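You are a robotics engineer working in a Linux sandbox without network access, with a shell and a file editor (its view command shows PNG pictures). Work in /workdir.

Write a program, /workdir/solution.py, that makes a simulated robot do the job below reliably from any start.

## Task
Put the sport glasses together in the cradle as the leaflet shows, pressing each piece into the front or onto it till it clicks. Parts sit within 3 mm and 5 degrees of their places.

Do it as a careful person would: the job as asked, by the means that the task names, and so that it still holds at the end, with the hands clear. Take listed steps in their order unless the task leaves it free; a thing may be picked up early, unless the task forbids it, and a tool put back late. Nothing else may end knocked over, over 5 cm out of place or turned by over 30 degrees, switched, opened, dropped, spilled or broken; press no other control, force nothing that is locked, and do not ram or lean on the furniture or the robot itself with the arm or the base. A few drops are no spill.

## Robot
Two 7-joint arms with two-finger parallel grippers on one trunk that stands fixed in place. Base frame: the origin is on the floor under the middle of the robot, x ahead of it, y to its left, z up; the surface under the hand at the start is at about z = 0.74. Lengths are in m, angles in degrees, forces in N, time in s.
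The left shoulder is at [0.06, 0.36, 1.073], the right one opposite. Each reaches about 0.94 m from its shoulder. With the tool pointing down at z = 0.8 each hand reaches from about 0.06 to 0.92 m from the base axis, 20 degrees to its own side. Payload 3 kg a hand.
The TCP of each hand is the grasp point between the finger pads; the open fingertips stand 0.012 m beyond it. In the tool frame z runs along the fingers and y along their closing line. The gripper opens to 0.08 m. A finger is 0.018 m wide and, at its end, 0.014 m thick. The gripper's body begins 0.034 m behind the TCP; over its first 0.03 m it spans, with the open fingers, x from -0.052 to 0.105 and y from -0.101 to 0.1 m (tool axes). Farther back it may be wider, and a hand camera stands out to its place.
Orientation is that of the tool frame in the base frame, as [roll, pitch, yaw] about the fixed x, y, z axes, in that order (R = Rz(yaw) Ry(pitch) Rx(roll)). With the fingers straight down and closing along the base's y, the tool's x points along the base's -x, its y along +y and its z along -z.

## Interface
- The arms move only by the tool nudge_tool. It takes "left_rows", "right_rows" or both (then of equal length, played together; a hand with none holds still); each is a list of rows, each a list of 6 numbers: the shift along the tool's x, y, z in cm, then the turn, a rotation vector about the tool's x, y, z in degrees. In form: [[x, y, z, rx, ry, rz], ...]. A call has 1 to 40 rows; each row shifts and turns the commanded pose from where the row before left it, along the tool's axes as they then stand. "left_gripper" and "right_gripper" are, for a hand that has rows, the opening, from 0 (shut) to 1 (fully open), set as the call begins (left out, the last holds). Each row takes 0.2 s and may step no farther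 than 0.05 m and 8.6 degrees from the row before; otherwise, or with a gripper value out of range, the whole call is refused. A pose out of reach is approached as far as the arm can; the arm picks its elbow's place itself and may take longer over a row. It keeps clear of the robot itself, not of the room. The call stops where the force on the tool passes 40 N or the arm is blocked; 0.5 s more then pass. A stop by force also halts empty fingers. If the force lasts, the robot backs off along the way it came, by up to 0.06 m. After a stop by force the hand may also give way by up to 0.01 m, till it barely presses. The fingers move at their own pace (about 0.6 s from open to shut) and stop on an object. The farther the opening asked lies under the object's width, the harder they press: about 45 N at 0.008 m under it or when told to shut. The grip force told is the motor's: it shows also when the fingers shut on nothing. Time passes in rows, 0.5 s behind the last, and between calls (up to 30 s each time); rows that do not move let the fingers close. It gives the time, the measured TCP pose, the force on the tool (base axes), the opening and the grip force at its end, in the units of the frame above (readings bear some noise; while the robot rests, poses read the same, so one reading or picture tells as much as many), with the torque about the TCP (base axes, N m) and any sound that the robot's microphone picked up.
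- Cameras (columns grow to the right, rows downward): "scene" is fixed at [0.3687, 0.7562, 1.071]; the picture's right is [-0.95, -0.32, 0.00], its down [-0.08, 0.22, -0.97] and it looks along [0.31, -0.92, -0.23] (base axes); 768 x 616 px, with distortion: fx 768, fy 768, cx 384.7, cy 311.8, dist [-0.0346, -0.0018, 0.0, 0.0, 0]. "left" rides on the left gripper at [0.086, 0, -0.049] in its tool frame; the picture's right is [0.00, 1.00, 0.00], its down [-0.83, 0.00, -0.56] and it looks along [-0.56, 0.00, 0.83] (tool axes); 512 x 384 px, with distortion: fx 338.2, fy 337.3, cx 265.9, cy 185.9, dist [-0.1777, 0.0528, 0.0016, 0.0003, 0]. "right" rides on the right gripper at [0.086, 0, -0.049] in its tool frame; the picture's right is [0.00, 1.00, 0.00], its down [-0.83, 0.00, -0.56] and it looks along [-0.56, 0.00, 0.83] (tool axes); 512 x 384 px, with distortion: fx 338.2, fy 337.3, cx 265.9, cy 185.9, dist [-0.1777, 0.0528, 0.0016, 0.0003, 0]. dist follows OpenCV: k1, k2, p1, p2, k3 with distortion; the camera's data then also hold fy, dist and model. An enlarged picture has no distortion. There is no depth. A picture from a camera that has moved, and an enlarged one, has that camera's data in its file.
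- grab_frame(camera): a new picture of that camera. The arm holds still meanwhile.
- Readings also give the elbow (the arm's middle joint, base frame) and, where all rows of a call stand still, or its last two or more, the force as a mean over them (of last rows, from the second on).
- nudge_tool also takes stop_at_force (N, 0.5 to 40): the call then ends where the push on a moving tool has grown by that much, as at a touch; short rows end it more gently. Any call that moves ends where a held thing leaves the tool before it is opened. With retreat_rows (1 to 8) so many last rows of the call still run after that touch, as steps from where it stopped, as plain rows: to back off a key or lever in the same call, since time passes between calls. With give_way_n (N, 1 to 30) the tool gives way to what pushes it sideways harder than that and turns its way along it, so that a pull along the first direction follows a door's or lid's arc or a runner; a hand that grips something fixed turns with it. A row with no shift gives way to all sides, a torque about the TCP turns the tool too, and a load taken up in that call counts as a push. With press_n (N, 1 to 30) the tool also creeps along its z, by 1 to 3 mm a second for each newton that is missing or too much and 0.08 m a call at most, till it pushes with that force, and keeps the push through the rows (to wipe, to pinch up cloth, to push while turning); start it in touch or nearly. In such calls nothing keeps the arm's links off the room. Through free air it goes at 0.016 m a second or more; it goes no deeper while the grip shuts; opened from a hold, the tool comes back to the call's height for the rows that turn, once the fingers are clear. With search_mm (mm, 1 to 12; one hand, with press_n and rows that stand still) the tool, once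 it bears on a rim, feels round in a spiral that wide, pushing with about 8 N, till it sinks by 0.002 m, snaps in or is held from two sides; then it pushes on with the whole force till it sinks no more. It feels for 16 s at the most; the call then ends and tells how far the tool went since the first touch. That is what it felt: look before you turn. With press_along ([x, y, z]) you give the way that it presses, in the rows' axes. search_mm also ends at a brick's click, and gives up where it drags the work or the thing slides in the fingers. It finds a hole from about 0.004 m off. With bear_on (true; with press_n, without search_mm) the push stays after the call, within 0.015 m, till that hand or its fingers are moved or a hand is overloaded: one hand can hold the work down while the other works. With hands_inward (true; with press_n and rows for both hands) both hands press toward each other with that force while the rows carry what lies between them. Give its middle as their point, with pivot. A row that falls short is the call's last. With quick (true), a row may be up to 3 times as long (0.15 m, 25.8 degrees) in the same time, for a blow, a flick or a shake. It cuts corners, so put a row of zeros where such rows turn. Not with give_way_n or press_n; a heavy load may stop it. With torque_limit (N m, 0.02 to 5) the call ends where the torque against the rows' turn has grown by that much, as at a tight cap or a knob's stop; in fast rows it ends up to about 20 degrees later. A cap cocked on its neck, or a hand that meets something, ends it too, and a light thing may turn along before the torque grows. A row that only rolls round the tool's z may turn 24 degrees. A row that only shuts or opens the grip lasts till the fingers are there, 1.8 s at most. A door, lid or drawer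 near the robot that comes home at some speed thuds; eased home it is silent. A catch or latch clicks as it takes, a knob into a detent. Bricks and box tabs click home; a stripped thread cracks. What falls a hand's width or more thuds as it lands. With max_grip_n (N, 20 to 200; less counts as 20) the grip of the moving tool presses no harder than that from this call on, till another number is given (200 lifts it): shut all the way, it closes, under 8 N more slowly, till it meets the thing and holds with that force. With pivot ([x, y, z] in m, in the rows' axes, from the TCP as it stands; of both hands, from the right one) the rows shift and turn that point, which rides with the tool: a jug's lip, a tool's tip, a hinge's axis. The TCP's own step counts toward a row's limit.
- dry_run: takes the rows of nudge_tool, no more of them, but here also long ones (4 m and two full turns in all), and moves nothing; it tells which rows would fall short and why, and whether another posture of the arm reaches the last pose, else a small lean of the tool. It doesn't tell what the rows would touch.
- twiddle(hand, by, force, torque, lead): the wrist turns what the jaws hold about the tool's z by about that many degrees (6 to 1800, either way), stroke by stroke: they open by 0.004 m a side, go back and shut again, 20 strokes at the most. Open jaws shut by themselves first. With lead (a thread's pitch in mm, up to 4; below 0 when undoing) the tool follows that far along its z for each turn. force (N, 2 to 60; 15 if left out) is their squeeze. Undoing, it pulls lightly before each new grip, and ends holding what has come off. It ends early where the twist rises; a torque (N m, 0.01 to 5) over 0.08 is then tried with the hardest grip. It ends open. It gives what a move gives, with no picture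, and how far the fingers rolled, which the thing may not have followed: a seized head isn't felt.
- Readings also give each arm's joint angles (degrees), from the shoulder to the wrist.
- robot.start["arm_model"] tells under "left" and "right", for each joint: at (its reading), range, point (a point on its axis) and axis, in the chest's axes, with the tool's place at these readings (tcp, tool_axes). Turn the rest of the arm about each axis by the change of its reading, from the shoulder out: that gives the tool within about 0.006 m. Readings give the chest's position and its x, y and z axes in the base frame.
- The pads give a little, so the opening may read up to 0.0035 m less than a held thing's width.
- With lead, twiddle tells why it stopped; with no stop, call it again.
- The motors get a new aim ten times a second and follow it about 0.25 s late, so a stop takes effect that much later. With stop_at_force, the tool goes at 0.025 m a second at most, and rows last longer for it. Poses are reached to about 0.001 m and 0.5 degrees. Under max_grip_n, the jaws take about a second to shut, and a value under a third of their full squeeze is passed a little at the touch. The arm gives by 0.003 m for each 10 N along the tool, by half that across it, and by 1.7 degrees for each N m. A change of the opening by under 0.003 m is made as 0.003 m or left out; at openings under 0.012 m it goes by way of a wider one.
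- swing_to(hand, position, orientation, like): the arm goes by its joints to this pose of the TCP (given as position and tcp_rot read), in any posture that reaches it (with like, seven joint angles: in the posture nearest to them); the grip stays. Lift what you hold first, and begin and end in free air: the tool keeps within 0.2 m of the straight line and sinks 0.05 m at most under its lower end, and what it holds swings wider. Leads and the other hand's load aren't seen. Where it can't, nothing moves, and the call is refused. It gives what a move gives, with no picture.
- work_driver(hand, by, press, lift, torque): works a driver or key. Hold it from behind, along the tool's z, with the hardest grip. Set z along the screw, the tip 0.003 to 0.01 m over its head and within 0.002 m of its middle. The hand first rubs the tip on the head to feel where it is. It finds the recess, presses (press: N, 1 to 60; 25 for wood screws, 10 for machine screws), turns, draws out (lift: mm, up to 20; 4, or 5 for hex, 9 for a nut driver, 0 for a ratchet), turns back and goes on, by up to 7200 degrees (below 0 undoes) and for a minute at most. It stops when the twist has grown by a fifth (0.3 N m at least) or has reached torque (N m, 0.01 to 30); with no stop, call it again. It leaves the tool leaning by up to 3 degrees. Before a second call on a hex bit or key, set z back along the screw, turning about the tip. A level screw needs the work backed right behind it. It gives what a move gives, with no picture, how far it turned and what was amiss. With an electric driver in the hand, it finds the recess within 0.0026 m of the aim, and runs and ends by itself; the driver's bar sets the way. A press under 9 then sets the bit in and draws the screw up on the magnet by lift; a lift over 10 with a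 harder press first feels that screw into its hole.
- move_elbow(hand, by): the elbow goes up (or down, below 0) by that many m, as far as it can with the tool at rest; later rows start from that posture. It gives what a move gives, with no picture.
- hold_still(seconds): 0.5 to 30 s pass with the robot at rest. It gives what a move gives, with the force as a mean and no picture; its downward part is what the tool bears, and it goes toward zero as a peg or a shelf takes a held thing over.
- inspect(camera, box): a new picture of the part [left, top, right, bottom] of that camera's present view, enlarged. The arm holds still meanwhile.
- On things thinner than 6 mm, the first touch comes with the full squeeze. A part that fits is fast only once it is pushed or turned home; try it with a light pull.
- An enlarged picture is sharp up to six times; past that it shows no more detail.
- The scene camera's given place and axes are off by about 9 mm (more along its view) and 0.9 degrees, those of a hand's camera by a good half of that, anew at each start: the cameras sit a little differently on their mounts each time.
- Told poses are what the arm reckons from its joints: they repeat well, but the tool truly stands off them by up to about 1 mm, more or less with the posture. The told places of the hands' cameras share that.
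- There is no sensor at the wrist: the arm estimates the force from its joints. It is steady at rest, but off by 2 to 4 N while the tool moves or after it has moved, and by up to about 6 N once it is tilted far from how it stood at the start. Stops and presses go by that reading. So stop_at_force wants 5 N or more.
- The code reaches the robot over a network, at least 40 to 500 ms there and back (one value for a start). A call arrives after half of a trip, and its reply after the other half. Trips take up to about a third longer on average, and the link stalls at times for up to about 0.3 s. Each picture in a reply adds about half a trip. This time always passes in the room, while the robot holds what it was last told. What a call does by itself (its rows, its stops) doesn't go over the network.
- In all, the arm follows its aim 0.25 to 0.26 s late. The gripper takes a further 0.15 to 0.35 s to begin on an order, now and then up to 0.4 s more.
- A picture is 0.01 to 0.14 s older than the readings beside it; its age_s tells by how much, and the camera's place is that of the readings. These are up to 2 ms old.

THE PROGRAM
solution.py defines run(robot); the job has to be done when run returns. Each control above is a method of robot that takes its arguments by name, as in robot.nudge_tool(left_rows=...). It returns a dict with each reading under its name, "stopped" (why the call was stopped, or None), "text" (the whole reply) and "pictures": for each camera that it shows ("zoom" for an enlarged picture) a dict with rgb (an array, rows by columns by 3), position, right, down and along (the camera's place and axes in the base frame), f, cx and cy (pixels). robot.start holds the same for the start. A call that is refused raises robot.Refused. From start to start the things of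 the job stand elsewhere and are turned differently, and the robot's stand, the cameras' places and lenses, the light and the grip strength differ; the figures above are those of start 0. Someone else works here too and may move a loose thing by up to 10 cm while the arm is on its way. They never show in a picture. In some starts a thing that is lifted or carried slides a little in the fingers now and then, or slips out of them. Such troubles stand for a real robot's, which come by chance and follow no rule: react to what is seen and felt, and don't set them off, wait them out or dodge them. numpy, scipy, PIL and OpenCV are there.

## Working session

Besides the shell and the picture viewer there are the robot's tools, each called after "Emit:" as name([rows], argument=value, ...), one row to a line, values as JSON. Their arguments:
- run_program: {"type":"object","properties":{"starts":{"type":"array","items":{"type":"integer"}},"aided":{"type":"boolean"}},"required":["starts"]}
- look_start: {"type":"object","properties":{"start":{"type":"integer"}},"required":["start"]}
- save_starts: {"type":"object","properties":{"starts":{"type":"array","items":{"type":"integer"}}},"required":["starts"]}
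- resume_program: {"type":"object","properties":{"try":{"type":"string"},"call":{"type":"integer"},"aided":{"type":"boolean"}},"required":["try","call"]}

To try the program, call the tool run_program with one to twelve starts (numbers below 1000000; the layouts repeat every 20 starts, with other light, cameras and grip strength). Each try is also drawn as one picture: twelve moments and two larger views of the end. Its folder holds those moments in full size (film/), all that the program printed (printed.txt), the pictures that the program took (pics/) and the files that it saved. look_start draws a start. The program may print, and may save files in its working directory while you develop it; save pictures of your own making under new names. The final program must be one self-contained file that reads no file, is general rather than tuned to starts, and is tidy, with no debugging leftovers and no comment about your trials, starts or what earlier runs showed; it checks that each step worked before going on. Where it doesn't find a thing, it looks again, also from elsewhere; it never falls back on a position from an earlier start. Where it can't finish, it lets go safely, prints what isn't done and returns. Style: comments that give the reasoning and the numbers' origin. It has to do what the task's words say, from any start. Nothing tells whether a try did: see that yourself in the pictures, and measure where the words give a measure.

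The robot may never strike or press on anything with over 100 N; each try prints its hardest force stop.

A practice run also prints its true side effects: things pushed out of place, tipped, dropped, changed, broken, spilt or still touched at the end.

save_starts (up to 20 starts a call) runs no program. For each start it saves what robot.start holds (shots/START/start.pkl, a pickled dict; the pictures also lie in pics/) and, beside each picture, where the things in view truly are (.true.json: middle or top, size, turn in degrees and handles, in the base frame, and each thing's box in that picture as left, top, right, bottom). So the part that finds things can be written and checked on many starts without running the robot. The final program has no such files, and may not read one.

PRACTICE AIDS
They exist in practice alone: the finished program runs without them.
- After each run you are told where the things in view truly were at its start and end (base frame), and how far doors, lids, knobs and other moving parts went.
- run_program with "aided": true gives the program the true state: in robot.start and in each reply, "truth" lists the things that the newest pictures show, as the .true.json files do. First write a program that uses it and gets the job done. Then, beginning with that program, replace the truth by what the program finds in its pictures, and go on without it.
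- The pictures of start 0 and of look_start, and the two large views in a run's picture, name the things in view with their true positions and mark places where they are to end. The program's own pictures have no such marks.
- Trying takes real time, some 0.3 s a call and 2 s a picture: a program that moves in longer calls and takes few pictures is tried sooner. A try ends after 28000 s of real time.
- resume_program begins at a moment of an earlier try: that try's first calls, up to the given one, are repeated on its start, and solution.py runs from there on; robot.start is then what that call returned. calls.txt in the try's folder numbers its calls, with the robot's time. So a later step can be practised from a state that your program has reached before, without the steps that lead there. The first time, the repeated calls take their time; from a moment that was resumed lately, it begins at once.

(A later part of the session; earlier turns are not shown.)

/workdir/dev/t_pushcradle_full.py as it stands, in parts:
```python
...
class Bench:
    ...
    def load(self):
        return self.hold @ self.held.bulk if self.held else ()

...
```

Emit:
run_program(starts=[200,208,210,215,216,217,218,219,304,309,312,313])

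```text
start 200: the program ran to its end; ended at 1569 s after 1147 calls; force stops 0; side effects: none; picture: runs/029_start200/film.png
truly, at the start (base frame, m): frame front middle [0.803, 0.202, 0.767], turned -95.0 degrees; left mirror lens middle [0.685, 0.182, 0.764], turned -95.0 degrees; nose pad middle [0.807, 0.079, 0.753], turned 4.0 degrees; brow pad middle [0.59, -0.014, 0.753], turned 122.0 degrees; side shield middle [0.684, -0.189, 0.772], turned -95.0 degrees; left sport temple middle [0.764, -0.19, 0.816], turned -95.0 degrees; ear grip middle [0.651, -0.123, 0.753], turned -94.0 degrees; right mirror lens middle [0.692, 0.267, 0.764], turned -95.0 degrees; nose pad middle [0.846, 0.034, 0.744], turned -35.0 degrees; brow pad middle [0.607, 0.231, 0.753], turned -109.0 degrees; side shield middle [0.691, -0.104, 0.772], turned -95.0 degrees; right sport temple middle [0.77, -0.116, 0.816], turned -95.0 degrees; ear grip middle [0.529, -0.219, 0.751], turned -95.0 degrees; brown mailer left inner wall middle [0.603, -0.276, 0.741], turned to 0.0 degrees (shut 90.0, open 0.0); brown mailer left wall top middle [0.6, -0.31, 0.741], turned to 0.0 degrees (shut 90.0, open 0.0); brown mailer left outer wall middle [0.597, -0.345, 0.741], turned to -0.0 degrees (shut 90.0, open 0.0)
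truly, at the end (base frame, m): frame front middle [0.694, 0.039, 0.769], turned -96.0 degrees; left mirror lens middle [0.687, 0.002, 0.766], turned -96.0 degrees; nose pad middle [0.691, 0.05, 0.774], turned 83.0 degrees; brow pad middle [0.721, 0.07, 0.774], turned -97.0 degrees; side shield middle [0.679, -0.03, 0.789], turned -97.0 degrees; left sport temple middle [0.701, -0.03, 0.833], turned -96.0 degrees; ear grip middle [0.712, 0.101, 0.889], turned 83.0 degrees; right mirror lens middle [0.696, 0.076, 0.766], turned -96.0 degrees; nose pad middle [0.688, 0.029, 0.774], turned 83.0 degrees; brow pad middle [0.714, 0.003, 0.774], turned -97.0 degrees; side shield middle [0.695, 0.11, 0.789], turned -96.0 degrees; right sport temple middle [0.716, 0.105, 0.833], turned -97.0 degrees; ear grip middle [0.698, -0.025, 0.889], turned -96.0 degrees
truly, parts that move: brown mailer left inner wall turns from 90 (shut) to 0 (open) degrees: 0 at the start, 0 to 0 on the way, 0 at the end; brown mailer left wall top turns from 90 (shut) to 0 (open) degrees: 0 at the start, 0 to 0 on the way, 0 at the end; brown mailer left outer wall turns from 90 (shut) to 0 (open) degrees: -0 at the start, -0 to -0 on the way, -0 at the end; left temple of the red display sunglasses turns from 88 (shut) to 0 (open) degrees: 88.1 at the start, 88.1 to 88.1 on the way, 88.1 at the end; brown mailer left front ear turns from 90 (shut) to 0 (open) degrees: -0 at the start, -0 to -0 on the way, -0 at the end; brown mailer left back ear turns from 90 (shut) to 0 (open) degrees: 0 at the start, 0 to 0 on the way, 0 at the end; brown mailer left lid wing turns from 90 (shut) to 0 (open) degrees: 0 at the start, 0 to 0 on the way, 0 at the end
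Trying again: the brow pad can't be looked at

start 208: the program ran to its end; ended at 2199 s after 1119 calls; force stops 1, the hardest at 40 N; side effects: none; picture: runs/029_start208/film.png
truly, at the start (base frame, m): frame front middle [0.706, 0.237, 0.767], turned -92.0 degrees; left mirror lens middle [0.589, 0.212, 0.764], turned -92.0 degrees; nose pad middle [0.509, -0.074, 0.753], turned -32.0 degrees; brow pad middle [0.502, 0.126, 0.753], turned 93.0 degrees; side shield middle [0.605, -0.16, 0.772], turned -92.0 degrees; left sport temple middle [0.684, -0.157, 0.816], turned -92.0 degrees; ear grip middle [0.782, -0.174, 0.744], turned -58.0 degrees; right mirror lens middle [0.592, 0.296, 0.764], turned -92.0 degrees; nose pad middle [0.595, 0.259, 0.753], turned 22.0 degrees; brow pad middle [0.712, -0.024, 0.753], turned 35.0 degrees; side shield middle [0.608, -0.074, 0.772], turned -92.0 degrees; right sport temple middle [0.687, -0.082, 0.816], turned -92.0 degrees; ear grip middle [0.698, 0.116, 0.753], turned -44.0 degrees; nose rest middle [0.643, 0.441, 0.776], turned -92.0 degrees; nose rest middle [0.703, 0.439, 0.776], turned -92.0 degrees; brown mailer left back ear middle [0.614, -0.331, 0.741], turned to 0.0 degrees (shut 90.0, open 0.0)
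truly, at the end (base frame, m): frame front middle [0.609, 0.067, 0.769], turned -91.0 degrees; left mirror lens middle [0.605, 0.03, 0.766], turned -91.0 degrees; nose pad middle [0.604, 0.078, 0.774], turned -91.0 degrees; brow pad middle [0.631, 0.033, 0.774], turned 88.0 degrees; side shield middle [0.6, -0.003, 0.789], turned -91.0 degrees; left sport temple middle [0.622, -0.001, 0.833], turned -91.0 degrees; ear grip middle [0.618, 0.003, 0.889], turned -91.0 degrees; right mirror lens middle [0.607, 0.105, 0.766], turned -91.0 degrees; nose pad middle [0.604, 0.056, 0.774], turned 89.0 degrees; brow pad middle [0.633, 0.101, 0.774], turned -91.0 degrees; side shield middle [0.603, 0.138, 0.789], turned -93.0 degrees; right sport temple middle [0.625, 0.135, 0.833], turned -91.0 degrees; ear grip middle [0.621, 0.131, 0.889], turned 89.0 degrees
truly, parts that move: brown mailer left back ear turns from 90 (shut) to 0 (open) degrees: 0 at the start, 0 to 0 on the way, 0 at the end; brown mailer left inner wall turns from 90 (shut) to 0 (open) degrees: 0 at the start, 0 to 0 on the way, 0 at the end; brown mailer left wall top turns from 90 (shut) to 0 (open) degrees: 0 at the start, 0 to 0 on the way, 0 at the end; brown mailer left lid wing turns from 90 (shut) to 0 (open) degrees: 0 at the start, 0 to 0 on the way, 0 at the end

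start 210: the program ran to its end; ended at 1482 s after 914 calls; force stops 0; side effects: none; picture: runs/029_start210/film.png
truly, at the start (base frame, m): frame front middle [0.669, 0.131, 0.767], turned -94.0 degrees; left mirror lens middle [0.551, 0.109, 0.764], turned -94.0 degrees; nose pad middle [0.604, 0.162, 0.753], turned -35.0 degrees; brow pad middle [0.591, -0.362, 0.744], turned 37.0 degrees; side shield middle [0.556, -0.263, 0.772], turned -94.0 degrees; left sport temple middle [0.636, -0.262, 0.816], turned -94.0 degrees; ear grip middle [0.389, -0.319, 0.746], turned 95.0 degrees; right mirror lens middle [0.557, 0.194, 0.764], turned -94.0 degrees; nose pad middle [0.469, 0.078, 0.753], turned -37.0 degrees; brow pad middle [0.38, -0.172, 0.753], turned -119.0 degrees; side shield middle [0.562, -0.177, 0.772], turned -94.0 degrees; right sport temple middle [0.641, -0.188, 0.816], turned -94.0 degrees; ear grip middle [0.704, -0.169, 0.75], turned -1.0 degrees; glazing cradle middle [0.558, -0.034, 0.759], turned -94.0 degrees; brown mailer left back ear middle [0.521, -0.428, 0.741], turned to 0.0 degrees (shut 90.0, open 0.0); brown mailer left outer wall middle [0.432, -0.426, 0.741], turned to -0.0 degrees (shut 90.0, open 0.0)
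truly, at the end (base frame, m): frame front middle [0.561, -0.033, 0.769], turned -95.0 degrees; left mirror lens middle [0.554, -0.07, 0.766], turned -95.0 degrees; nose pad middle [0.555, -0.044, 0.774], turned -96.0 degrees; brow pad middle [0.581, -0.069, 0.774], turned -96.0 degrees; side shield middle [0.547, -0.103, 0.789], turned -94.0 degrees; left sport temple middle [0.569, -0.102, 0.833], turned -95.0 degrees; ear grip middle [0.577, 0.029, 0.889], turned 85.0 degrees; right mirror lens middle [0.561, 0.004, 0.766], turned -95.0 degrees; nose pad middle [0.557, -0.022, 0.774], turned -96.0 degrees; brow pad middle [0.587, -0.002, 0.774], turned -95.0 degrees; side shield middle [0.56, 0.038, 0.789], turned -96.0 degrees; right sport temple middle [0.582, 0.032, 0.833], turned -96.0 degrees; ear grip middle [0.565, -0.098, 0.889], turned -95.0 degrees
truly, parts that move: brown mailer left back ear turns from 90 (shut) to 0 (open) degrees: 0 at the start, 0 to 0 on the way, 0 at the end; brown mailer left outer wall turns from 90 (shut) to 0 (open) degrees: -0 at the start, -0 to -0 on the way, -0 at the end; brown mailer left inner wall turns from 90 (shut) to 0 (open) degrees: 0 at the start, 0 to 0 on the way, 0 at the end; brown mailer left wall top turns from 90 (shut) to 0 (open) degrees: 0 at the start, 0 to 0 on the way, -0 at the end; brown mailer left front ear turns from 90 (shut) to 0 (open) degrees: -0 at the start, -0 to -0 on the way, -0 at the end; brown mailer left lid wing turns from 90 (shut) to 0 (open) degrees: 0 at the start, 0 to 0 on the way, 0 at the end; brown mailer lid turns from 90 (shut) to 0 (open) degrees: -0 at the start, -0 to -0 on the way, -0 at the end

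start 215: the program ran to its end; ended at 1580 s after 1021 calls; force stops 0; side effects: none; picture: runs/029_start215/film.png
truly, at the start (base frame, m): frame front middle [0.795, 0.271, 0.767], turned -84.0 degrees; left mirror lens middle [0.683, 0.229, 0.764], turned -84.0 degrees; nose pad middle [0.611, 0.353, 0.744], turned -75.0 degrees; brow pad middle [0.77, -0.07, 0.753], turned -2.0 degrees; side shield middle [0.751, -0.136, 0.772], turned -84.0 degrees; left sport temple middle [0.829, -0.122, 0.816], turned -84.0 degrees; ear grip middle [0.778, 0.15, 0.753], turned -7.0 degrees; right mirror lens middle [0.674, 0.313, 0.764], turned -84.0 degrees; nose pad middle [0.576, 0.053, 0.753], turned -27.0 degrees; brow pad middle [0.631, 0.236, 0.753], turned -145.0 degrees; side shield middle [0.742, -0.051, 0.772], turned -84.0 degrees; right sport temple middle [0.822, -0.048, 0.816], turned -84.0 degrees; ear grip middle [0.857, -0.201, 0.744], turned 50.0 degrees; brown mailer left inner wall middle [0.688, -0.236, 0.741], turned to 0.0 degrees (shut 90.0, open 0.0); brown mailer left front ear middle [0.607, -0.323, 0.741], turned to -0.0 degrees (shut 90.0, open 0.0); brown mailer left wall top middle [0.691, -0.27, 0.741], turned to 0.0 degrees (shut 90.0, open 0.0)
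truly, at the end (base frame, m): frame front middle [0.718, 0.089, 0.769], turned -85.0 degrees; left mirror lens middle [0.719, 0.052, 0.766], turned -85.0 degrees; nose pad middle [0.714, 0.078, 0.774], turned -85.0 degrees; brow pad middle [0.738, 0.125, 0.774], turned -84.0 degrees; side shield middle [0.717, 0.018, 0.789], turned -84.0 degrees; left sport temple middle [0.739, 0.024, 0.833], turned -85.0 degrees; ear grip middle [0.561, 0.072, 0.753], turned 4.0 degrees; right mirror lens middle [0.712, 0.126, 0.766], turned -85.0 degrees; nose pad middle [0.712, 0.1, 0.774], turned 96.0 degrees; brow pad middle [0.744, 0.058, 0.774], turned 95.0 degrees; side shield middle [0.704, 0.159, 0.789], turned -84.0 degrees; right sport temple middle [0.726, 0.158, 0.833], turned -84.0 degrees; ear grip middle [0.943, -0.211, 0.744], turned 27.0 degrees
truly, parts that move: brown mailer left inner wall turns from 90 (shut) to 0 (open) degrees: 0 at the start, 0 to 0 on the way, 0 at the end; brown mailer left front ear turns from 90 (shut) to 0 (open) degrees: -0 at the start, -0 to -0 on the way, -0 at the end; brown mailer left wall top turns from 90 (shut) to 0 (open) degrees: 0 at the start, 0 to 0 on the way, 0 at the end; left temple of the red display sunglasses turns from 88 (shut) to 0 (open) degrees: 88.1 at the start, 88.1 to 88.1 on the way, 88.1 at the end; brown mailer left back ear turns from 90 (shut) to 0 (open) degrees: 0 at the start, 0 to 0 on the way, 0 at the end; brown mailer left lid wing turns from 90 (shut) to 0 (open) degrees: 0 at the start, 0 to 0 on the way, 0 at the end; brown mailer lid turns from 90 (shut) to 0 (open) degrees: -0 at the start, -0 to -0 on the way, -0 at the end
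Trying again: the ear grip is not where it was
Trying again: no grip on the ear grip is free
Trying again: no grip on the ear grip is free
Trying again: no grip on the ear grip is free
Trying again: no grip on the ear grip is free
Trying again: no grip on the ear grip is free
Trying again: no grip on the ear grip is free
Trying again: no grip on the ear grip is free
Trying again: no grip on the ear grip is free
Trying again: no grip on the ear grip is free
Trying again: no grip on the ear grip is free
Trying again: no grip on the ear grip is free
Trying again: no grip on the ear grip is free
Trying again: no grip on the ear grip is free
Giving up: the ear grip could not be fitted. Not fitted: ear grip, ear grip.

start 216: the program ran to its end; ended at 1891 s after 1092 calls; force stops 0; side effects: none; picture: runs/029_start216/film.png
truly, at the start (base frame, m): frame front middle [0.799, 0.218, 0.767], turned -94.0 degrees; left mirror lens middle [0.681, 0.196, 0.764], turned -94.0 degrees; nose pad middle [0.553, -0.002, 0.753], turned 8.0 degrees; brow pad middle [0.485, 0.006, 0.752], turned -6.0 degrees; side shield middle [0.685, -0.176, 0.772], turned -94.0 degrees; left sport temple middle [0.765, -0.175, 0.816], turned -94.0 degrees; ear grip middle [0.603, 0.141, 0.753], turned -66.0 degrees; right mirror lens middle [0.687, 0.281, 0.764], turned -94.0 degrees; nose pad middle [0.488, 0.25, 0.744], turned 27.0 degrees; brow pad middle [0.534, -0.266, 0.747], turned 102.0 degrees; side shield middle [0.691, -0.09, 0.772], turned -94.0 degrees; right sport temple middle [0.77, -0.101, 0.816], turned -94.0 degrees; ear grip middle [0.762, 0.042, 0.753], turned -95.0 degrees; brown mailer left inner wall middle [0.574, -0.28, 0.741], turned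 to 0.0 degrees (shut 90.0, open 0.0); brown mailer left wall top middle [0.574, -0.314, 0.741], turned to 0.0 degrees (shut 90.0, open 0.0); brown mailer left front ear middle [0.485, -0.358, 0.741], turned to -0.0 degrees (shut 90.0, open 0.0)
truly, at the end (base frame, m): frame front middle [0.692, 0.052, 0.769], turned -95.0 degrees; left mirror lens middle [0.686, 0.015, 0.766], turned -95.0 degrees; nose pad middle [0.688, 0.063, 0.774], turned 85.0 degrees; brow pad middle [0.718, 0.084, 0.774], turned -95.0 degrees; side shield middle [0.678, -0.018, 0.789], turned -95.0 degrees; left sport temple middle [0.7, -0.017, 0.833], turned -95.0 degrees; ear grip middle [0.697, -0.012, 0.889], turned -95.0 degrees; right mirror lens middle [0.692, 0.089, 0.766], turned -95.0 degrees; nose pad middle [0.686, 0.041, 0.774], turned -95.0 degrees; brow pad middle [0.712, 0.016, 0.774], turned -95.0 degrees; side shield middle [0.691, 0.123, 0.789], turned -94.0 degrees; right sport temple middle [0.712, 0.118, 0.833], turned -95.0 degrees; ear grip middle [0.708, 0.114, 0.889], turned 85.0 degrees
truly, parts that move: brown mailer left inner wall turns from 90 (shut) to 0 (open) degrees: 0 at the start, 0 to 0 on the way, 0 at the end; brown mailer left wall top turns from 90 (shut) to 0 (open) degrees: 0 at the start, 0 to 0 on the way, -0 at the end; brown mailer left front ear turns from 90 (shut) to 0 (open) degrees: -0 at the start, -0 to -0 on the way, -0 at the end; brown mailer left outer wall turns from 90 (shut) to 0 (open) degrees: -0 at the start, -0 to -0 on the way, 0 at the end; brown mailer left back ear turns from 90 (shut) to 0 (open) degrees: 0 at the start, 0 to 0 on the way, 0 at the end; brown mailer left lid wing turns from 90 (shut) to 0 (open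) degrees: 0 at the start, 0 to 0 on the way, 0 at the end

start 217: the program ran to its end; ended at 1482 s after 945 calls; force stops 0; side effects: none; picture: runs/029_start217/film.png
truly, at the start (base frame, m): frame front middle [0.765, 0.248, 0.767], turned -84.0 degrees; left mirror lens middle [0.653, 0.207, 0.764], turned -84.0 degrees; nose pad middle [0.456, 0.186, 0.744], turned -2.0 degrees; brow pad middle [0.642, -0.195, 0.753], turned -15.0 degrees; side shield middle [0.721, -0.159, 0.772], turned -84.0 degrees; left sport temple middle [0.799, -0.145, 0.816], turned -84.0 degrees; ear grip middle [0.535, -0.057, 0.753], turned -129.0 degrees; right mirror lens middle [0.644, 0.291, 0.764], turned -84.0 degrees; nose pad middle [0.553, -0.029, 0.753], turned 27.0 degrees; brow pad middle [0.764, 0.072, 0.753], turned 106.0 degrees; side shield middle [0.712, -0.073, 0.772], turned -84.0 degrees; right sport temple middle [0.791, -0.071, 0.816], turned -84.0 degrees; ear grip middle [0.475, 0.156, 0.752], turned -174.0 degrees; nose rest middle [0.675, 0.442, 0.776], turned -84.0 degrees; nose rest middle [0.735, 0.448, 0.776], turned -84.0 degrees; left temple of the red display sunglasses middle [0.67, 0.566, 0.783], turned to 88.1 degrees (shut 88.0, open 0.0)
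truly, at the end (base frame, m): frame front middle [0.689, 0.066, 0.769], turned -84.0 degrees; left mirror lens middle [0.69, 0.029, 0.766], turned -84.0 degrees; nose pad middle [0.685, 0.054, 0.774], turned 96.0 degrees; brow pad middle [0.716, 0.034, 0.774], turned 96.0 degrees; side shield middle [0.689, -0.005, 0.789], turned -84.0 degrees; left sport temple middle [0.71, 0.0, 0.833], turned -83.0 degrees; ear grip middle [0.706, 0.004, 0.889], turned -84.0 degrees; right mirror lens middle [0.682, 0.103, 0.766], turned -84.0 degrees; nose pad middle [0.683, 0.076, 0.774], turned 96.0 degrees; brow pad middle [0.709, 0.102, 0.774], turned -85.0 degrees; side shield middle [0.674, 0.135, 0.789], turned -84.0 degrees; right sport temple middle [0.697, 0.135, 0.833], turned -84.0 degrees; ear grip middle [0.693, 0.13, 0.889], turned 96.0 degrees
truly, parts that move: left temple of the red display sunglasses turns from 88 (shut) to 0 (open) degrees: 88.1 at the start, 88.1 to 88.1 on the way, 88.1 at the end; brown mailer left inner wall turns from 90 (shut) to 0 (open) degrees: 0 at the start, 0 to 0 on the way, 0 at the end; brown mailer left wall top turns from 90 (shut) to 0 (open) degrees: 0 at the start, 0 to 0 on the way, 0 at the end; brown mailer left outer wall turns from 90 (shut) to 0 (open) degrees: -0 at the start, -0 to -0 on the way, -0 at the end; brown mailer left back ear turns from 90 (shut) to 0 (open) degrees: 0 at the start, 0 to 0 on the way, 0 at the end; brown mailer left lid wing turns from 90 (shut) to 0 (open) degrees: 0 at the start, 0 to 0 on the way, 0 at the end
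Trying again: the temple is stuck

start 218: the program crashed; ended at 157 s after 194 calls; force stops 0; side effects: none; picture: runs/029_start218/film.png
truly, at the start (base frame, m): frame front middle [0.703, 0.133, 0.767], turned -94.0 degrees; left mirror lens middle [0.585, 0.112, 0.764], turned -94.0 degrees; nose pad middle [0.421, 0.204, 0.753], turned 26.0 degrees; brow pad middle [0.628, -0.232, 0.753], turned -82.0 degrees; side shield middle [0.588, -0.259, 0.772], turned -94.0 degrees; left sport temple middle [0.668, -0.26, 0.816], turned -94.0 degrees; ear grip middle [0.392, -0.197, 0.753], turned -86.0 degrees; right mirror lens middle [0.591, 0.197, 0.764], turned -94.0 degrees; nose pad middle [0.396, 0.167, 0.744], turned -53.0 degrees; brow pad middle [0.423, 0.091, 0.753], turned 144.0 degrees; side shield middle [0.594, -0.174, 0.772], turned -94.0 degrees; right sport temple middle [0.673, -0.185, 0.816], turned -94.0 degrees; ear grip middle [0.734, -0.146, 0.751], turned -4.0 degrees; nose rest middle [0.648, 0.34, 0.776], turned -94.0 degrees; nose rest middle [0.708, 0.335, 0.776], turned -94.0 degrees; nose rest middle [0.767, 0.331, 0.776], turned -94.0 degrees
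truly, at the end (base frame, m): frame front middle [0.703, 0.133, 0.767], turned -94.0 degrees; left mirror lens middle [0.585, 0.112, 0.764], turned -94.0 degrees; nose pad middle [0.421, 0.204, 0.753], turned 27.0 degrees; brow pad middle [0.628, -0.232, 0.753], turned -82.0 degrees; side shield middle [0.588, -0.26, 0.772], turned -94.0 degrees; left sport temple middle [0.668, -0.259, 0.816], turned -94.0 degrees; ear grip middle [0.393, -0.197, 0.753], turned -87.0 degrees; right mirror lens middle [0.591, 0.197, 0.764], turned -94.0 degrees; nose pad middle [0.396, 0.167, 0.744], turned -53.0 degrees; brow pad middle [0.423, 0.091, 0.753], turned 144.0 degrees; side shield middle [0.594, -0.174, 0.772], turned -94.0 degrees; right sport temple middle [0.673, -0.185, 0.816], turned -94.0 degrees; ear grip middle [0.734, -0.146, 0.751], turned -4.0 degrees; sport glasses leaflet middle [0.869, -0.134, 0.873], turned -95.0 degrees; glazing cradle middle [0.591, -0.031, 0.759], turned -94.0 degrees; glasses job board middle [0.566, -0.029, 0.754], turned -94.0 degrees
truly, parts that move: brown mailer left inner wall turns from 90 (shut) to 0 (open) degrees: 0 at the start, 0 to 0 on the way, 0 at the end; brown mailer left wall top turns from 90 (shut) to 0 (open) degrees: 0 at the start, 0 to 0 on the way, 0 at the end; brown mailer left back ear turns from 90 (shut) to 0 (open) degrees: 0 at the start, 0 to 0 on the way, 0 at the end
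Traceback (most recent call last):
  File "solution.py", line 1704, in run
    job.assemble()
    ~~~~~~~~~~~~^^
  File "solution.py", line 1678, in assemble
    self.find(piece)
    ~~~~~~~~~^^^^^^^
  File "solution.py", line 1147, in find
    if any(self.measure(piece, place) for place in self.sightings(piece)):
       ~~~^^^^^^^^^^^^^^^^^^^^^^^^^^^^^^^^^^^^^^^^^^^^^^^^^^^^^^^^^^^^^^^
  File "solution.py", line 1147, in <genexpr>
    if any(self.measure(piece, place) for place in self.sightings(piece)):
           ~~~~~~~~~~~~^^^^^^^^^^^^^^
  File "solution.py", line 1110, in measure
    near = [patch for patch in blobs(view, piece.colour, 2 * scale)
                               ~~~~~^^^^^^^^^^^^^^^^^^^^^^^^^^^^^^^
  File "solution.py", line 320, in blobs
    kernel = cv2.getStructuringElement(cv2.MORPH_ELLIPSE, (int(smooth) | 1,) * 2)
cv2.error: OpenCV(4.12.0) /io/opencv/modules/imgproc/src/filterengine.hpp:367: error: (-215:Assertion failed) anchor.inside(Rect(0, 0, ksize.width, ksize.height)) in function 'normalizeAnchor'

start 219: the program ran to its end; ended at 1549 s after 898 calls; force stops 0; side effects: none; picture: runs/029_start219/film.png
truly, at the start (base frame, m): frame front middle [0.691, 0.132, 0.767], turned -90.0 degrees; left mirror lens middle [0.576, 0.102, 0.764], turned -90.0 degrees; nose pad middle [0.516, 0.15, 0.753], turned 32.0 degrees; brow pad middle [0.434, -0.337, 0.744], turned 3.0 degrees; side shield middle [0.606, -0.269, 0.772], turned -90.0 degrees; left sport temple middle [0.686, -0.263, 0.816], turned -90.0 degrees; ear grip middle [0.385, -0.199, 0.749], turned -180.0 degrees; right mirror lens middle [0.575, 0.187, 0.764], turned -90.0 degrees; nose pad middle [0.373, 0.07, 0.744], turned -40.0 degrees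; brow pad middle [0.75, -0.038, 0.745], turned -104.0 degrees; side shield middle [0.606, -0.183, 0.772], turned -90.0 degrees; right sport temple middle [0.686, -0.188, 0.816], turned -90.0 degrees; ear grip middle [0.463, -0.066, 0.753], turned 62.0 degrees; nose rest middle [0.621, 0.334, 0.776], turned -90.0 degrees; nose rest middle [0.681, 0.334, 0.776], turned -90.0 degrees; brown mailer left inner wall middle [0.533, -0.362, 0.741], turned to 0.0 degrees (shut 90.0, open 0.0)
truly, at the end (base frame, m): frame front middle [0.597, -0.041, 0.769], turned -90.0 degrees; left mirror lens middle [0.594, -0.078, 0.766], turned -90.0 degrees; nose pad middle [0.592, -0.052, 0.774], turned 90.0 degrees; brow pad middle [0.62, -0.075, 0.774], turned -90.0 degrees; side shield middle [0.59, -0.112, 0.789], turned -90.0 degrees; left sport temple middle [0.612, -0.109, 0.833], turned -90.0 degrees; ear grip middle [0.608, -0.105, 0.889], turned -90.0 degrees; right mirror lens middle [0.594, -0.004, 0.766], turned -90.0 degrees; nose pad middle [0.592, -0.03, 0.774], turned 90.0 degrees; brow pad middle [0.62, -0.007, 0.774], turned 90.0 degrees; side shield middle [0.59, 0.03, 0.789], turned -92.0 degrees; right sport temple middle [0.612, 0.027, 0.833], turned -90.0 degrees; ear grip middle [0.608, 0.023, 0.889], turned 90.0 degrees
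truly, parts that move: brown mailer left inner wall turns from 90 (shut) to 0 (open) degrees: 0 at the start, 0 to 0 on the way, 0 at the end; brown mailer left front ear turns from 90 (shut) to 0 (open) degrees: -0 at the start, -0 to -0 on the way, -0 at the end; brown mailer left wall top turns from 90 (shut) to 0 (open) degrees: 0 at the start, 0 to 0 on the way, 0 at the end; brown mailer left back ear turns from 90 (shut) to 0 (open) degrees: 0 at the start, 0 to 0 on the way, 0 at the end; brown mailer left lid wing turns from 90 (shut) to 0 (open) degrees: 0 at the start, 0 to 0 on the way, 0 at the end

start 304: the program ran to its end; ended at 1736 s after 1072 calls; force stops 0; side effects: none; picture: runs/029_start304/film.png
truly, at the start (base frame, m): frame front middle [0.636, 0.267, 0.767], turned -92.0 degrees; left mirror lens middle [0.519, 0.241, 0.764], turned -92.0 degrees; nose pad middle [0.685, 0.001, 0.744], turned -84.0 degrees; brow pad middle [0.416, -0.212, 0.746], turned -154.0 degrees; side shield middle [0.539, -0.13, 0.772], turned -92.0 degrees; left sport temple middle [0.618, -0.127, 0.816], turned -92.0 degrees; ear grip middle [0.325, -0.02, 0.744], turned -88.0 degrees; right mirror lens middle [0.522, 0.326, 0.764], turned -92.0 degrees; nose pad middle [0.371, 0.054, 0.753], turned -32.0 degrees; brow pad middle [0.619, -0.022, 0.753], turned -3.0 degrees; side shield middle [0.541, -0.044, 0.772], turned -92.0 degrees; right sport temple middle [0.62, -0.052, 0.816], turned -92.0 degrees; ear grip middle [0.622, -0.182, 0.749], turned -92.0 degrees; brown mailer left lid wing middle [0.561, -0.277, 0.741], turned to 0.0 degrees (shut 90.0, open 0.0); brown mailer left back ear middle [0.472, -0.299, 0.741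], turned to 0.0 degrees (shut 90.0, open 0.0); glazing cradle middle [0.532, 0.098, 0.759], turned -92.0 degrees
truly, at the end (base frame, m): frame front middle [0.536, 0.098, 0.769], turned -91.0 degrees; left mirror lens middle [0.532, 0.061, 0.766], turned -91.0 degrees; nose pad middle [0.531, 0.087, 0.774], turned -91.0 degrees; brow pad middle [0.558, 0.064, 0.774], turned -91.0 degrees; side shield middle [0.527, 0.028, 0.789], turned -91.0 degrees; left sport temple middle [0.549, 0.03, 0.833], turned -90.0 degrees; ear grip middle [0.548, 0.161, 0.889], turned 89.0 degrees; right mirror lens middle [0.534, 0.135, 0.766], turned -91.0 degrees; nose pad middle [0.531, 0.109, 0.774], turned -91.0 degrees; brow pad middle [0.56, 0.132, 0.774], turned -91.0 degrees; side shield middle [0.53, 0.169, 0.789], turned -91.0 degrees; right sport temple middle [0.552, 0.165, 0.833], turned -91.0 degrees; ear grip middle [0.545, 0.034, 0.889], turned -91.0 degrees
truly, parts that move: brown mailer left lid wing turns from 90 (shut) to 0 (open) degrees: 0 at the start, 0 to 0 on the way, 0 at the end; brown mailer left back ear turns from 90 (shut) to 0 (open) degrees: 0 at the start, 0 to 0 on the way, 0 at the end; brown mailer left inner wall turns from 90 (shut) to 0 (open) degrees: 0 at the start, 0 to 0 on the way, 0 at the end; brown mailer left wall top turns from 90 (shut) to 0 (open) degrees: 0 at the start, 0 to 0 on the way, -0 at the end; brown mailer left outer wall turns from 90 (shut) to 0 (open) degrees: -0 at the start, -0 to -0 on the way, -0 at the end; brown mailer tuck flap turns from 90 (shut) to 0 (open) degrees: -0 at the start, -0 to -0 on the way, -0 at the end; brown mailer lid turns from 90 (shut) to 0 (open) degrees: -0 at the start, -0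 to -0 on the way, -0 at the end
Trying again: the nose pad is not where it was

start 309: the program ran to its end; ended at 1627 s after 1050 calls; force stops 0; side effects: none; picture: runs/029_start309/film.png
truly, at the start (base frame, m): frame front middle [0.69, 0.118, 0.767], turned -94.0 degrees; left mirror lens middle [0.572, 0.098, 0.764], turned -94.0 degrees; nose pad middle [0.427, 0.058, 0.753], turned -5.0 degrees; brow pad middle [0.572, -0.242, 0.753], turned -172.0 degrees; side shield middle [0.572, -0.274, 0.772], turned -94.0 degrees; left sport temple middle [0.652, -0.275, 0.816], turned -94.0 degrees; ear grip middle [0.468, 0.053, 0.753], turned -75.0 degrees; right mirror lens middle [0.578, 0.182, 0.764], turned -94.0 degrees; nose pad middle [0.646, -0.019, 0.753], turned 13.0 degrees; brow pad middle [0.456, -0.241, 0.753], turned 28.0 degrees; side shield middle [0.579, -0.188, 0.772], turned -94.0 degrees; right sport temple middle [0.658, -0.2, 0.816], turned -94.0 degrees; ear grip middle [0.592, -0.352, 0.746], turned 54.0 degrees; brown mailer left front ear middle [0.423, -0.42, 0.741], turned to -0.0 degrees (shut 90.0, open 0.0); brown mailer left inner wall middle [0.531, -0.373, 0.741], turned to 0.0 degrees (shut 90.0, open 0.0); brown mailer left wall top middle [0.521, -0.405, 0.741], turned to 0.0 degrees (shut 90.0, open 0.0)
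truly, at the end (base frame, m): frame front middle [0.581, -0.047, 0.769], turned -94.0 degrees; left mirror lens middle [0.575, -0.083, 0.766], turned -95.0 degrees; nose pad middle [0.577, -0.035, 0.774], turned -94.0 degrees; brow pad middle [0.601, -0.082, 0.774], turned -94.0 degrees; side shield middle [0.568, -0.116, 0.789], turned -95.0 degrees; left sport temple middle [0.59, -0.115, 0.833], turned -94.0 degrees; ear grip middle [0.586, -0.111, 0.889], turned -95.0 degrees; right mirror lens middle [0.581, -0.009, 0.766], turned -94.0 degrees; nose pad middle [0.575, -0.057, 0.774], turned 86.0 degrees; brow pad middle [0.607, -0.014, 0.774], turned -94.0 degrees; side shield middle [0.579, 0.024, 0.789], turned -95.0 degrees; right sport temple middle [0.6, 0.02, 0.833], turned -95.0 degrees; ear grip middle [0.596, 0.016, 0.889], turned 85.0 degrees
truly, parts that move: brown mailer left front ear turns from 90 (shut) to 0 (open) degrees: -0 at the start, -0 to -0 on the way, -0 at the end; brown mailer left inner wall turns from 90 (shut) to 0 (open) degrees: 0 at the start, 0 to 0 on the way, 0 at the end; brown mailer left wall top turns from 90 (shut) to 0 (open) degrees: 0 at the start, 0 to 0 on the way, 0 at the end; brown mailer left lid wing turns from 90 (shut) to 0 (open) degrees: 0 at the start, 0 to 0 on the way, 0 at the end; brown mailer left back ear turns from 90 (shut) to 0 (open) degrees: 0 at the start, 0 to 0 on the way, 0 at the end; brown mailer left outer wall turns from 90 (shut) to 0 (open) degrees: -0 at the start, -0 to -0 on the way, 0 at the end
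Trying again: the brow pad is not where it was

start 312: the program ran to its end; ended at 1763 s after 982 calls; force stops 0; side effects: none; picture: runs/029_start312/film.png
truly, at the start (base frame, m): frame front middle [0.713, 0.247, 0.767], turned -89.0 degrees; left mirror lens middle [0.597, 0.216, 0.764], turned -89.0 degrees; nose pad middle [0.636, 0.258, 0.753], turned -26.0 degrees; brow pad middle [0.602, -0.105, 0.753], turned 153.0 degrees; side shield middle [0.633, -0.154, 0.772], turned -89.0 degrees; left sport temple middle [0.712, -0.147, 0.816], turned -89.0 degrees; ear grip middle [0.625, -0.185, 0.753], turned -35.0 degrees; right mirror lens middle [0.596, 0.3, 0.764], turned -89.0 degrees; nose pad middle [0.478, 0.264, 0.753], turned 31.0 degrees; brow pad middle [0.489, 0.144, 0.753], turned 165.0 degrees; side shield middle [0.631, -0.068, 0.772], turned -89.0 degrees; right sport temple middle [0.711, -0.073, 0.816], turned -89.0 degrees; ear grip middle [0.718, 0.099, 0.753], turned -82.0 degrees; brown mailer left inner wall middle [0.561, -0.248, 0.741], turned to 0.0 degrees (shut 90.0, open 0.0); brown mailer left wall top middle [0.561, -0.283, 0.741], turned to 0.0 degrees (shut 90.0, open 0.0); brown mailer left outer wall middle [0.562, -0.317, 0.741], turned to -0.0 degrees (shut 90.0, open 0.0)
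truly, at the end (base frame, m): frame front middle [0.624, 0.074, 0.769], turned -89.0 degrees; left mirror lens middle [0.621, 0.037, 0.766], turned -89.0 degrees; nose pad middle [0.619, 0.085, 0.774], turned -89.0 degrees; brow pad middle [0.648, 0.04, 0.774], turned -88.0 degrees; side shield middle [0.618, 0.003, 0.789], turned -89.0 degrees; left sport temple middle [0.639, 0.007, 0.833], turned -89.0 degrees; ear grip middle [0.633, 0.138, 0.889], turned 91.0 degrees; right mirror lens middle [0.62, 0.111, 0.766], turned -89.0 degrees; nose pad middle [0.619, 0.063, 0.774], turned 91.0 degrees; brow pad middle [0.646, 0.108, 0.774], turned -89.0 degrees; side shield middle [0.615, 0.144, 0.789], turned -89.0 degrees; right sport temple middle [0.637, 0.142, 0.833], turned -89.0 degrees; ear grip middle [0.635, 0.011, 0.889], turned -89.0 degrees
truly, parts that move: brown mailer left inner wall turns from 90 (shut) to 0 (open) degrees: 0 at the start, 0 to 0 on the way, 0 at the end; brown mailer left wall top turns from 90 (shut) to 0 (open) degrees: 0 at the start, 0 to 0 on the way, 0 at the end; brown mailer left outer wall turns from 90 (shut) to 0 (open) degrees: -0 at the start, -0 to -0 on the way, -0 at the end; brown mailer left back ear turns from 90 (shut) to 0 (open) degrees: 0 at the start, 0 to 0 on the way, 0 at the end; brown mailer left lid wing turns from 90 (shut) to 0 (open) degrees: 0 at the start, 0 to 0 on the way, 0 at the end

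start 313: the program ran to its end; ended at 1959 s after 1056 calls; force stops 0; side effects: none; picture: runs/029_start313/film.png
truly, at the start (base frame, m): frame front middle [0.757, 0.081, 0.767], turned -93.0 degrees; left mirror lens middle [0.64, 0.058, 0.764], turned -93.0 degrees; nose pad middle [0.579, 0.047, 0.753], turned 34.0 degrees; brow pad middle [0.812, -0.22, 0.744], turned -77.0 degrees; side shield middle [0.652, -0.314, 0.772], turned -93.0 degrees; left sport temple middle [0.731, -0.312, 0.816], turned -93.0 degrees; ear grip middle [0.572, -0.01, 0.753], turned 150.0 degrees; right mirror lens middle [0.644, 0.142, 0.764], turned -93.0 degrees; nose pad middle [0.459, 0.144, 0.749], turned 177.0 degrees; brow pad middle [0.422, -0.334, 0.744], turned -85.0 degrees; side shield middle [0.656, -0.228, 0.772], turned -93.0 degrees; right sport temple middle [0.735, -0.238, 0.816], turned -93.0 degrees; ear grip middle [0.757, -0.079, 0.753], turned 19.0 degrees; brown mailer left inner wall middle [0.574, -0.403, 0.741], turned to 0.0 degrees (shut 90.0, open 0.0); brown mailer left wall top middle [0.572, -0.438, 0.741], turned to 0.0 degrees (shut 90.0, open 0.0); brown mailer left outer wall middle [0.57, -0.472, 0.741], turned to -0.0 degrees (shut 90.0, open 0.0)
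truly, at the end (base frame, m): frame front middle [0.653, -0.086, 0.769], turned -93.0 degrees; left mirror lens middle [0.649, -0.123, 0.766], turned -93.0 degrees; nose pad middle [0.648, -0.097, 0.774], turned -92.0 degrees; brow pad middle [0.678, -0.053, 0.774], turned 88.0 degrees; side shield middle [0.643, -0.156, 0.789], turned -91.0 degrees; left sport temple middle [0.665, -0.154, 0.833], turned -92.0 degrees; ear grip middle [0.661, -0.15, 0.889], turned -93.0 degrees; right mirror lens middle [0.652, -0.049, 0.766], turned -93.0 degrees; nose pad middle [0.649, -0.075, 0.774], turned -92.0 degrees; brow pad middle [0.675, -0.121, 0.774], turned 88.0 degrees; side shield middle [0.649, -0.015, 0.789], turned -93.0 degrees; right sport temple middle [0.671, -0.019, 0.833], turned -93.0 degrees; ear grip middle [0.667, -0.023, 0.889], turned 88.0 degrees
truly, parts that move: brown mailer left inner wall turns from 90 (shut) to 0 (open) degrees: 0 at the start, 0 to 0 on the way, 0 at the end; brown mailer left wall top turns from 90 (shut) to 0 (open) degrees: 0 at the start, 0 to 0 on the way, 0 at the end; brown mailer left outer wall turns from 90 (shut) to 0 (open) degrees: -0 at the start, -0 to -0 on the way, -0 at the end; brown mailer left lid wing turns from 90 (shut) to 0 (open) degrees: 0 at the start, 0 to 0 on the way, 0 at the end; brown mailer left back ear turns from 90 (shut) to 0 (open) degrees: 0 at the start, 0 to 0 on the way, 0 at the end; brown mailer left front ear turns from 90 (shut) to 0 (open) degrees: -0 at the start, -0 to -0 on the way, -0 at the end
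```

```bash
cd /workdir; tail -22 runs/029_start218/calls.txt | cut -c1-260; ls runs/029_start218/pics | grep png | tail -8; grep -n -i -E "40 N|passe|overload" runs/029_start208/calls.txt | head -3 | cut -c1-300; cat runs/029_start218/pics/$(ls runs/029_start218/pics | grep json | tail -1)
```

```text
173 150.4 s dry_run
174 150.6 s dry_run
175 150.7 s dry_run
176 150.9 s dry_run
177 151.1 s dry_run
178 151.2 s dry_run
179 151.4 s dry_run
180 151.5 s dry_run
181 151.7 s dry_run
182 151.8 s dry_run
183 152.0 s dry_run
184 152.1 s dry_run
185 152.3 s dry_run
186 152.4 s dry_run
187 152.6 s dry_run
188 152.8 s dry_run
189 153.0 s dry_run
190 153.2 s dry_run
191 153.3 s dry_run
192 153.5 s dry_run
193 156.9 s nudge_tool
194 157.1 s inspect
083_zoom.png
089_zoom.png
094_zoom.png
101_zoom.png
105_zoom.png
110_zoom.png
115_zoom.png
217_zoom.png
{"position": [0.7385, 0.0513, 1.0073], "right": [0.3231, 0.8972, 0.3012], "down": [0.5284, -0.4351, 0.7291], "along": [0.7851, -0.0764, -0.6146], "f": 296.0, "cx": 273.0, "cy": 190.9, "age_s": 0.043}
```

View /workdir/runs/029_start218/film.png

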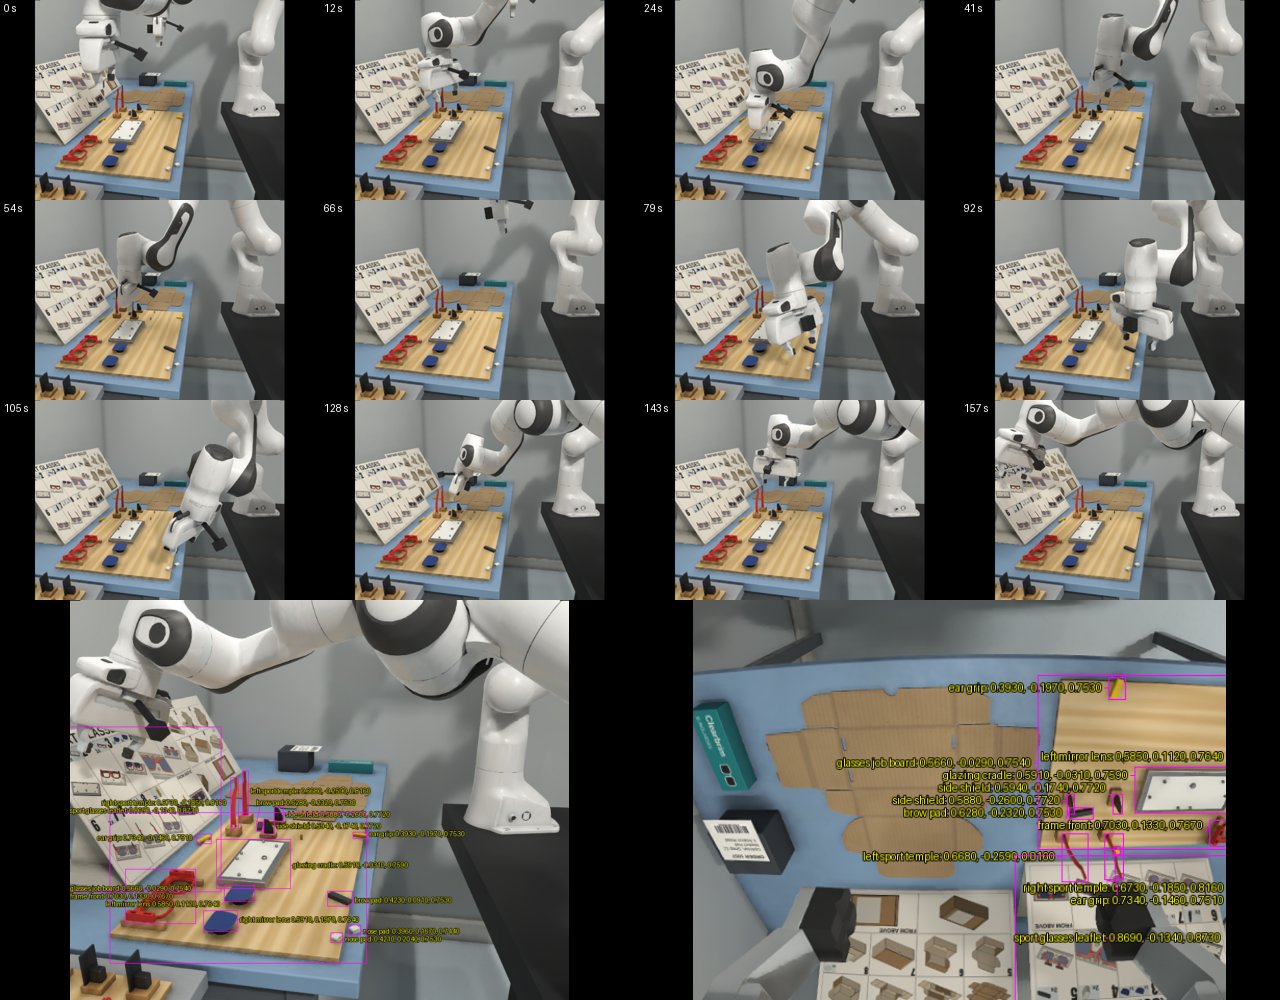

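```bash
cd /workdir; grep -v dry_run runs/029_start218/calls.txt | tail -14 | tr '\n' ';'; echo; cat > solution.py <<'EOF'
def run(robot):
    print({k: v for k, v in robot.start.items() if k not in ("text", "pictures", "arm_model", "truth") and not k.startswith(("right", "chest"))})
    raise SystemExit(1)
EOF
python3 - <<'EOF'
import cv2,numpy as np,json
T=[]
for n in (94,101,105,110,115,217):
    f='/workdir/runs/029_start218/pics/%03d_zoom'%n; j=json.load(open(f+'.json')); print(n,j['position'],j['along'],j['f'])
    im=cv2.resize(cv2.imread(f+'.png'),(280,210)); cv2.putText(im,str(n),(6,24),0,.7,(0,255,0),2); T.append(im)
cv2.imwrite('/workdir/v/m218.png',np.vstack([np.hstack(T[:3]),np.hstack(T[3:])]))
EOF
```

```text
72 105.3 s inspect;75 111.3 s nudge_tool;76 111.5 s inspect;79 115.7 s nudge_tool;81 120.3 s nudge_tool;82 120.4 s inspect;85 125.5 s nudge_tool;86 125.6 s inspect;89 131.3 s nudge_tool;90 131.4 s inspect;93 136.0 s nudge_tool;94 136.1 s inspect;193 156.9 s nudge_tool;194 157.1 s inspect;
94 [0.5129, -0.2856, 0.9303] [0.5043, 0.2418, -0.829] 1129.4
101 [0.6421, -0.0517, 0.903] [-0.0567, -0.7892, -0.6115] 1606.2
105 [0.663, -0.24, 0.9172] [-0.2439, 0.0169, -0.9697] 940.0
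110 [0.6407, -0.165, 0.978] [-0.2479, -0.3886, -0.8874] 983.2
115 [0.6104, -0.1425, 0.9584] [-0.0181, -0.5289, -0.8485] 1144.8
217 [0.7385, 0.0513, 1.0073] [0.7851, -0.0764, -0.6146] 296.0
```

Emit:
resume_program(try="029_start218", call=193)

```text
start 218: the program crashed; ended at 157 s after 0 calls; force stops 0; side effects: none; picture: runs/030_start218/film.png
truly, at the start (base frame, m): frame front middle [0.703, 0.133, 0.767], turned -94.0 degrees; left mirror lens middle [0.585, 0.112, 0.764], turned -94.0 degrees; nose pad middle [0.421, 0.204, 0.753], turned 26.0 degrees; brow pad middle [0.628, -0.232, 0.753], turned -82.0 degrees; side shield middle [0.588, -0.259, 0.772], turned -94.0 degrees; left sport temple middle [0.668, -0.26, 0.816], turned -94.0 degrees; ear grip middle [0.392, -0.197, 0.753], turned -86.0 degrees; right mirror lens middle [0.591, 0.197, 0.764], turned -94.0 degrees; nose pad middle [0.396, 0.167, 0.744], turned -53.0 degrees; brow pad middle [0.423, 0.091, 0.753], turned 144.0 degrees; side shield middle [0.594, -0.174, 0.772], turned -94.0 degrees; right sport temple middle [0.673, -0.185, 0.816], turned -94.0 degrees; ear grip middle [0.734, -0.146, 0.751], turned -4.0 degrees; nose rest middle [0.648, 0.34, 0.776], turned -94.0 degrees; nose rest middle [0.708, 0.335, 0.776], turned -94.0 degrees; nose rest middle [0.767, 0.331, 0.776], turned -94.0 degrees
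truly, at the end (base frame, m): frame front middle [0.703, 0.133, 0.767], turned -94.0 degrees; left mirror lens middle [0.585, 0.112, 0.764], turned -94.0 degrees; nose pad middle [0.421, 0.204, 0.753], turned 27.0 degrees; brow pad middle [0.628, -0.232, 0.753], turned -82.0 degrees; side shield middle [0.588, -0.26, 0.772], turned -94.0 degrees; left sport temple middle [0.668, -0.259, 0.816], turned -94.0 degrees; ear grip middle [0.393, -0.197, 0.753], turned -87.0 degrees; right mirror lens middle [0.591, 0.197, 0.764], turned -94.0 degrees; nose pad middle [0.396, 0.167, 0.744], turned -53.0 degrees; brow pad middle [0.423, 0.091, 0.753], turned 144.0 degrees; side shield middle [0.594, -0.174, 0.772], turned -94.0 degrees; right sport temple middle [0.673, -0.185, 0.816], turned -94.0 degrees; ear grip middle [0.734, -0.146, 0.751], turned -4.0 degrees; sport glasses leaflet middle [0.869, -0.134, 0.873], turned -95.0 degrees; glazing cradle middle [0.591, -0.031, 0.759], turned -94.0 degrees; glasses job board middle [0.566, -0.029, 0.754], turned -94.0 degrees
truly, parts that move: brown mailer left inner wall turns from 90 (shut) to 0 (open) degrees: 0 at the start, 0 to 0 on the way, 0 at the end; brown mailer left wall top turns from 90 (shut) to 0 (open) degrees: 0 at the start, 0 to 0 on the way, 0 at the end; brown mailer left back ear turns from 90 (shut) to 0 (open) degrees: 0 at the start, 0 to 0 on the way, 0 at the end
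{'stopped': None, 'time_s': 156.9, 'left_position': [0.8309, 0.0252, 0.9836], 'left_tcp_rot': [161.7, 14.9, 155.3], 'left_wrist_force': [-0.4, -1.5, 1.6], 'left_mean force': [-0.24, -1.12, 1.56], 'left_torque': [0.11, 0.04, -0.19], 'left_width': 0.0796, 'left_finger_force': 0.1, 'left_joint angles': [39.2, 61.2, -27.5, 45.2, 5.3, 62.7, 4.0], 'left_elbow': [0.3258, 0.1921, 1.1609], "left joints allow a turn about the tool's z of": [220.0, -120.0]}
```

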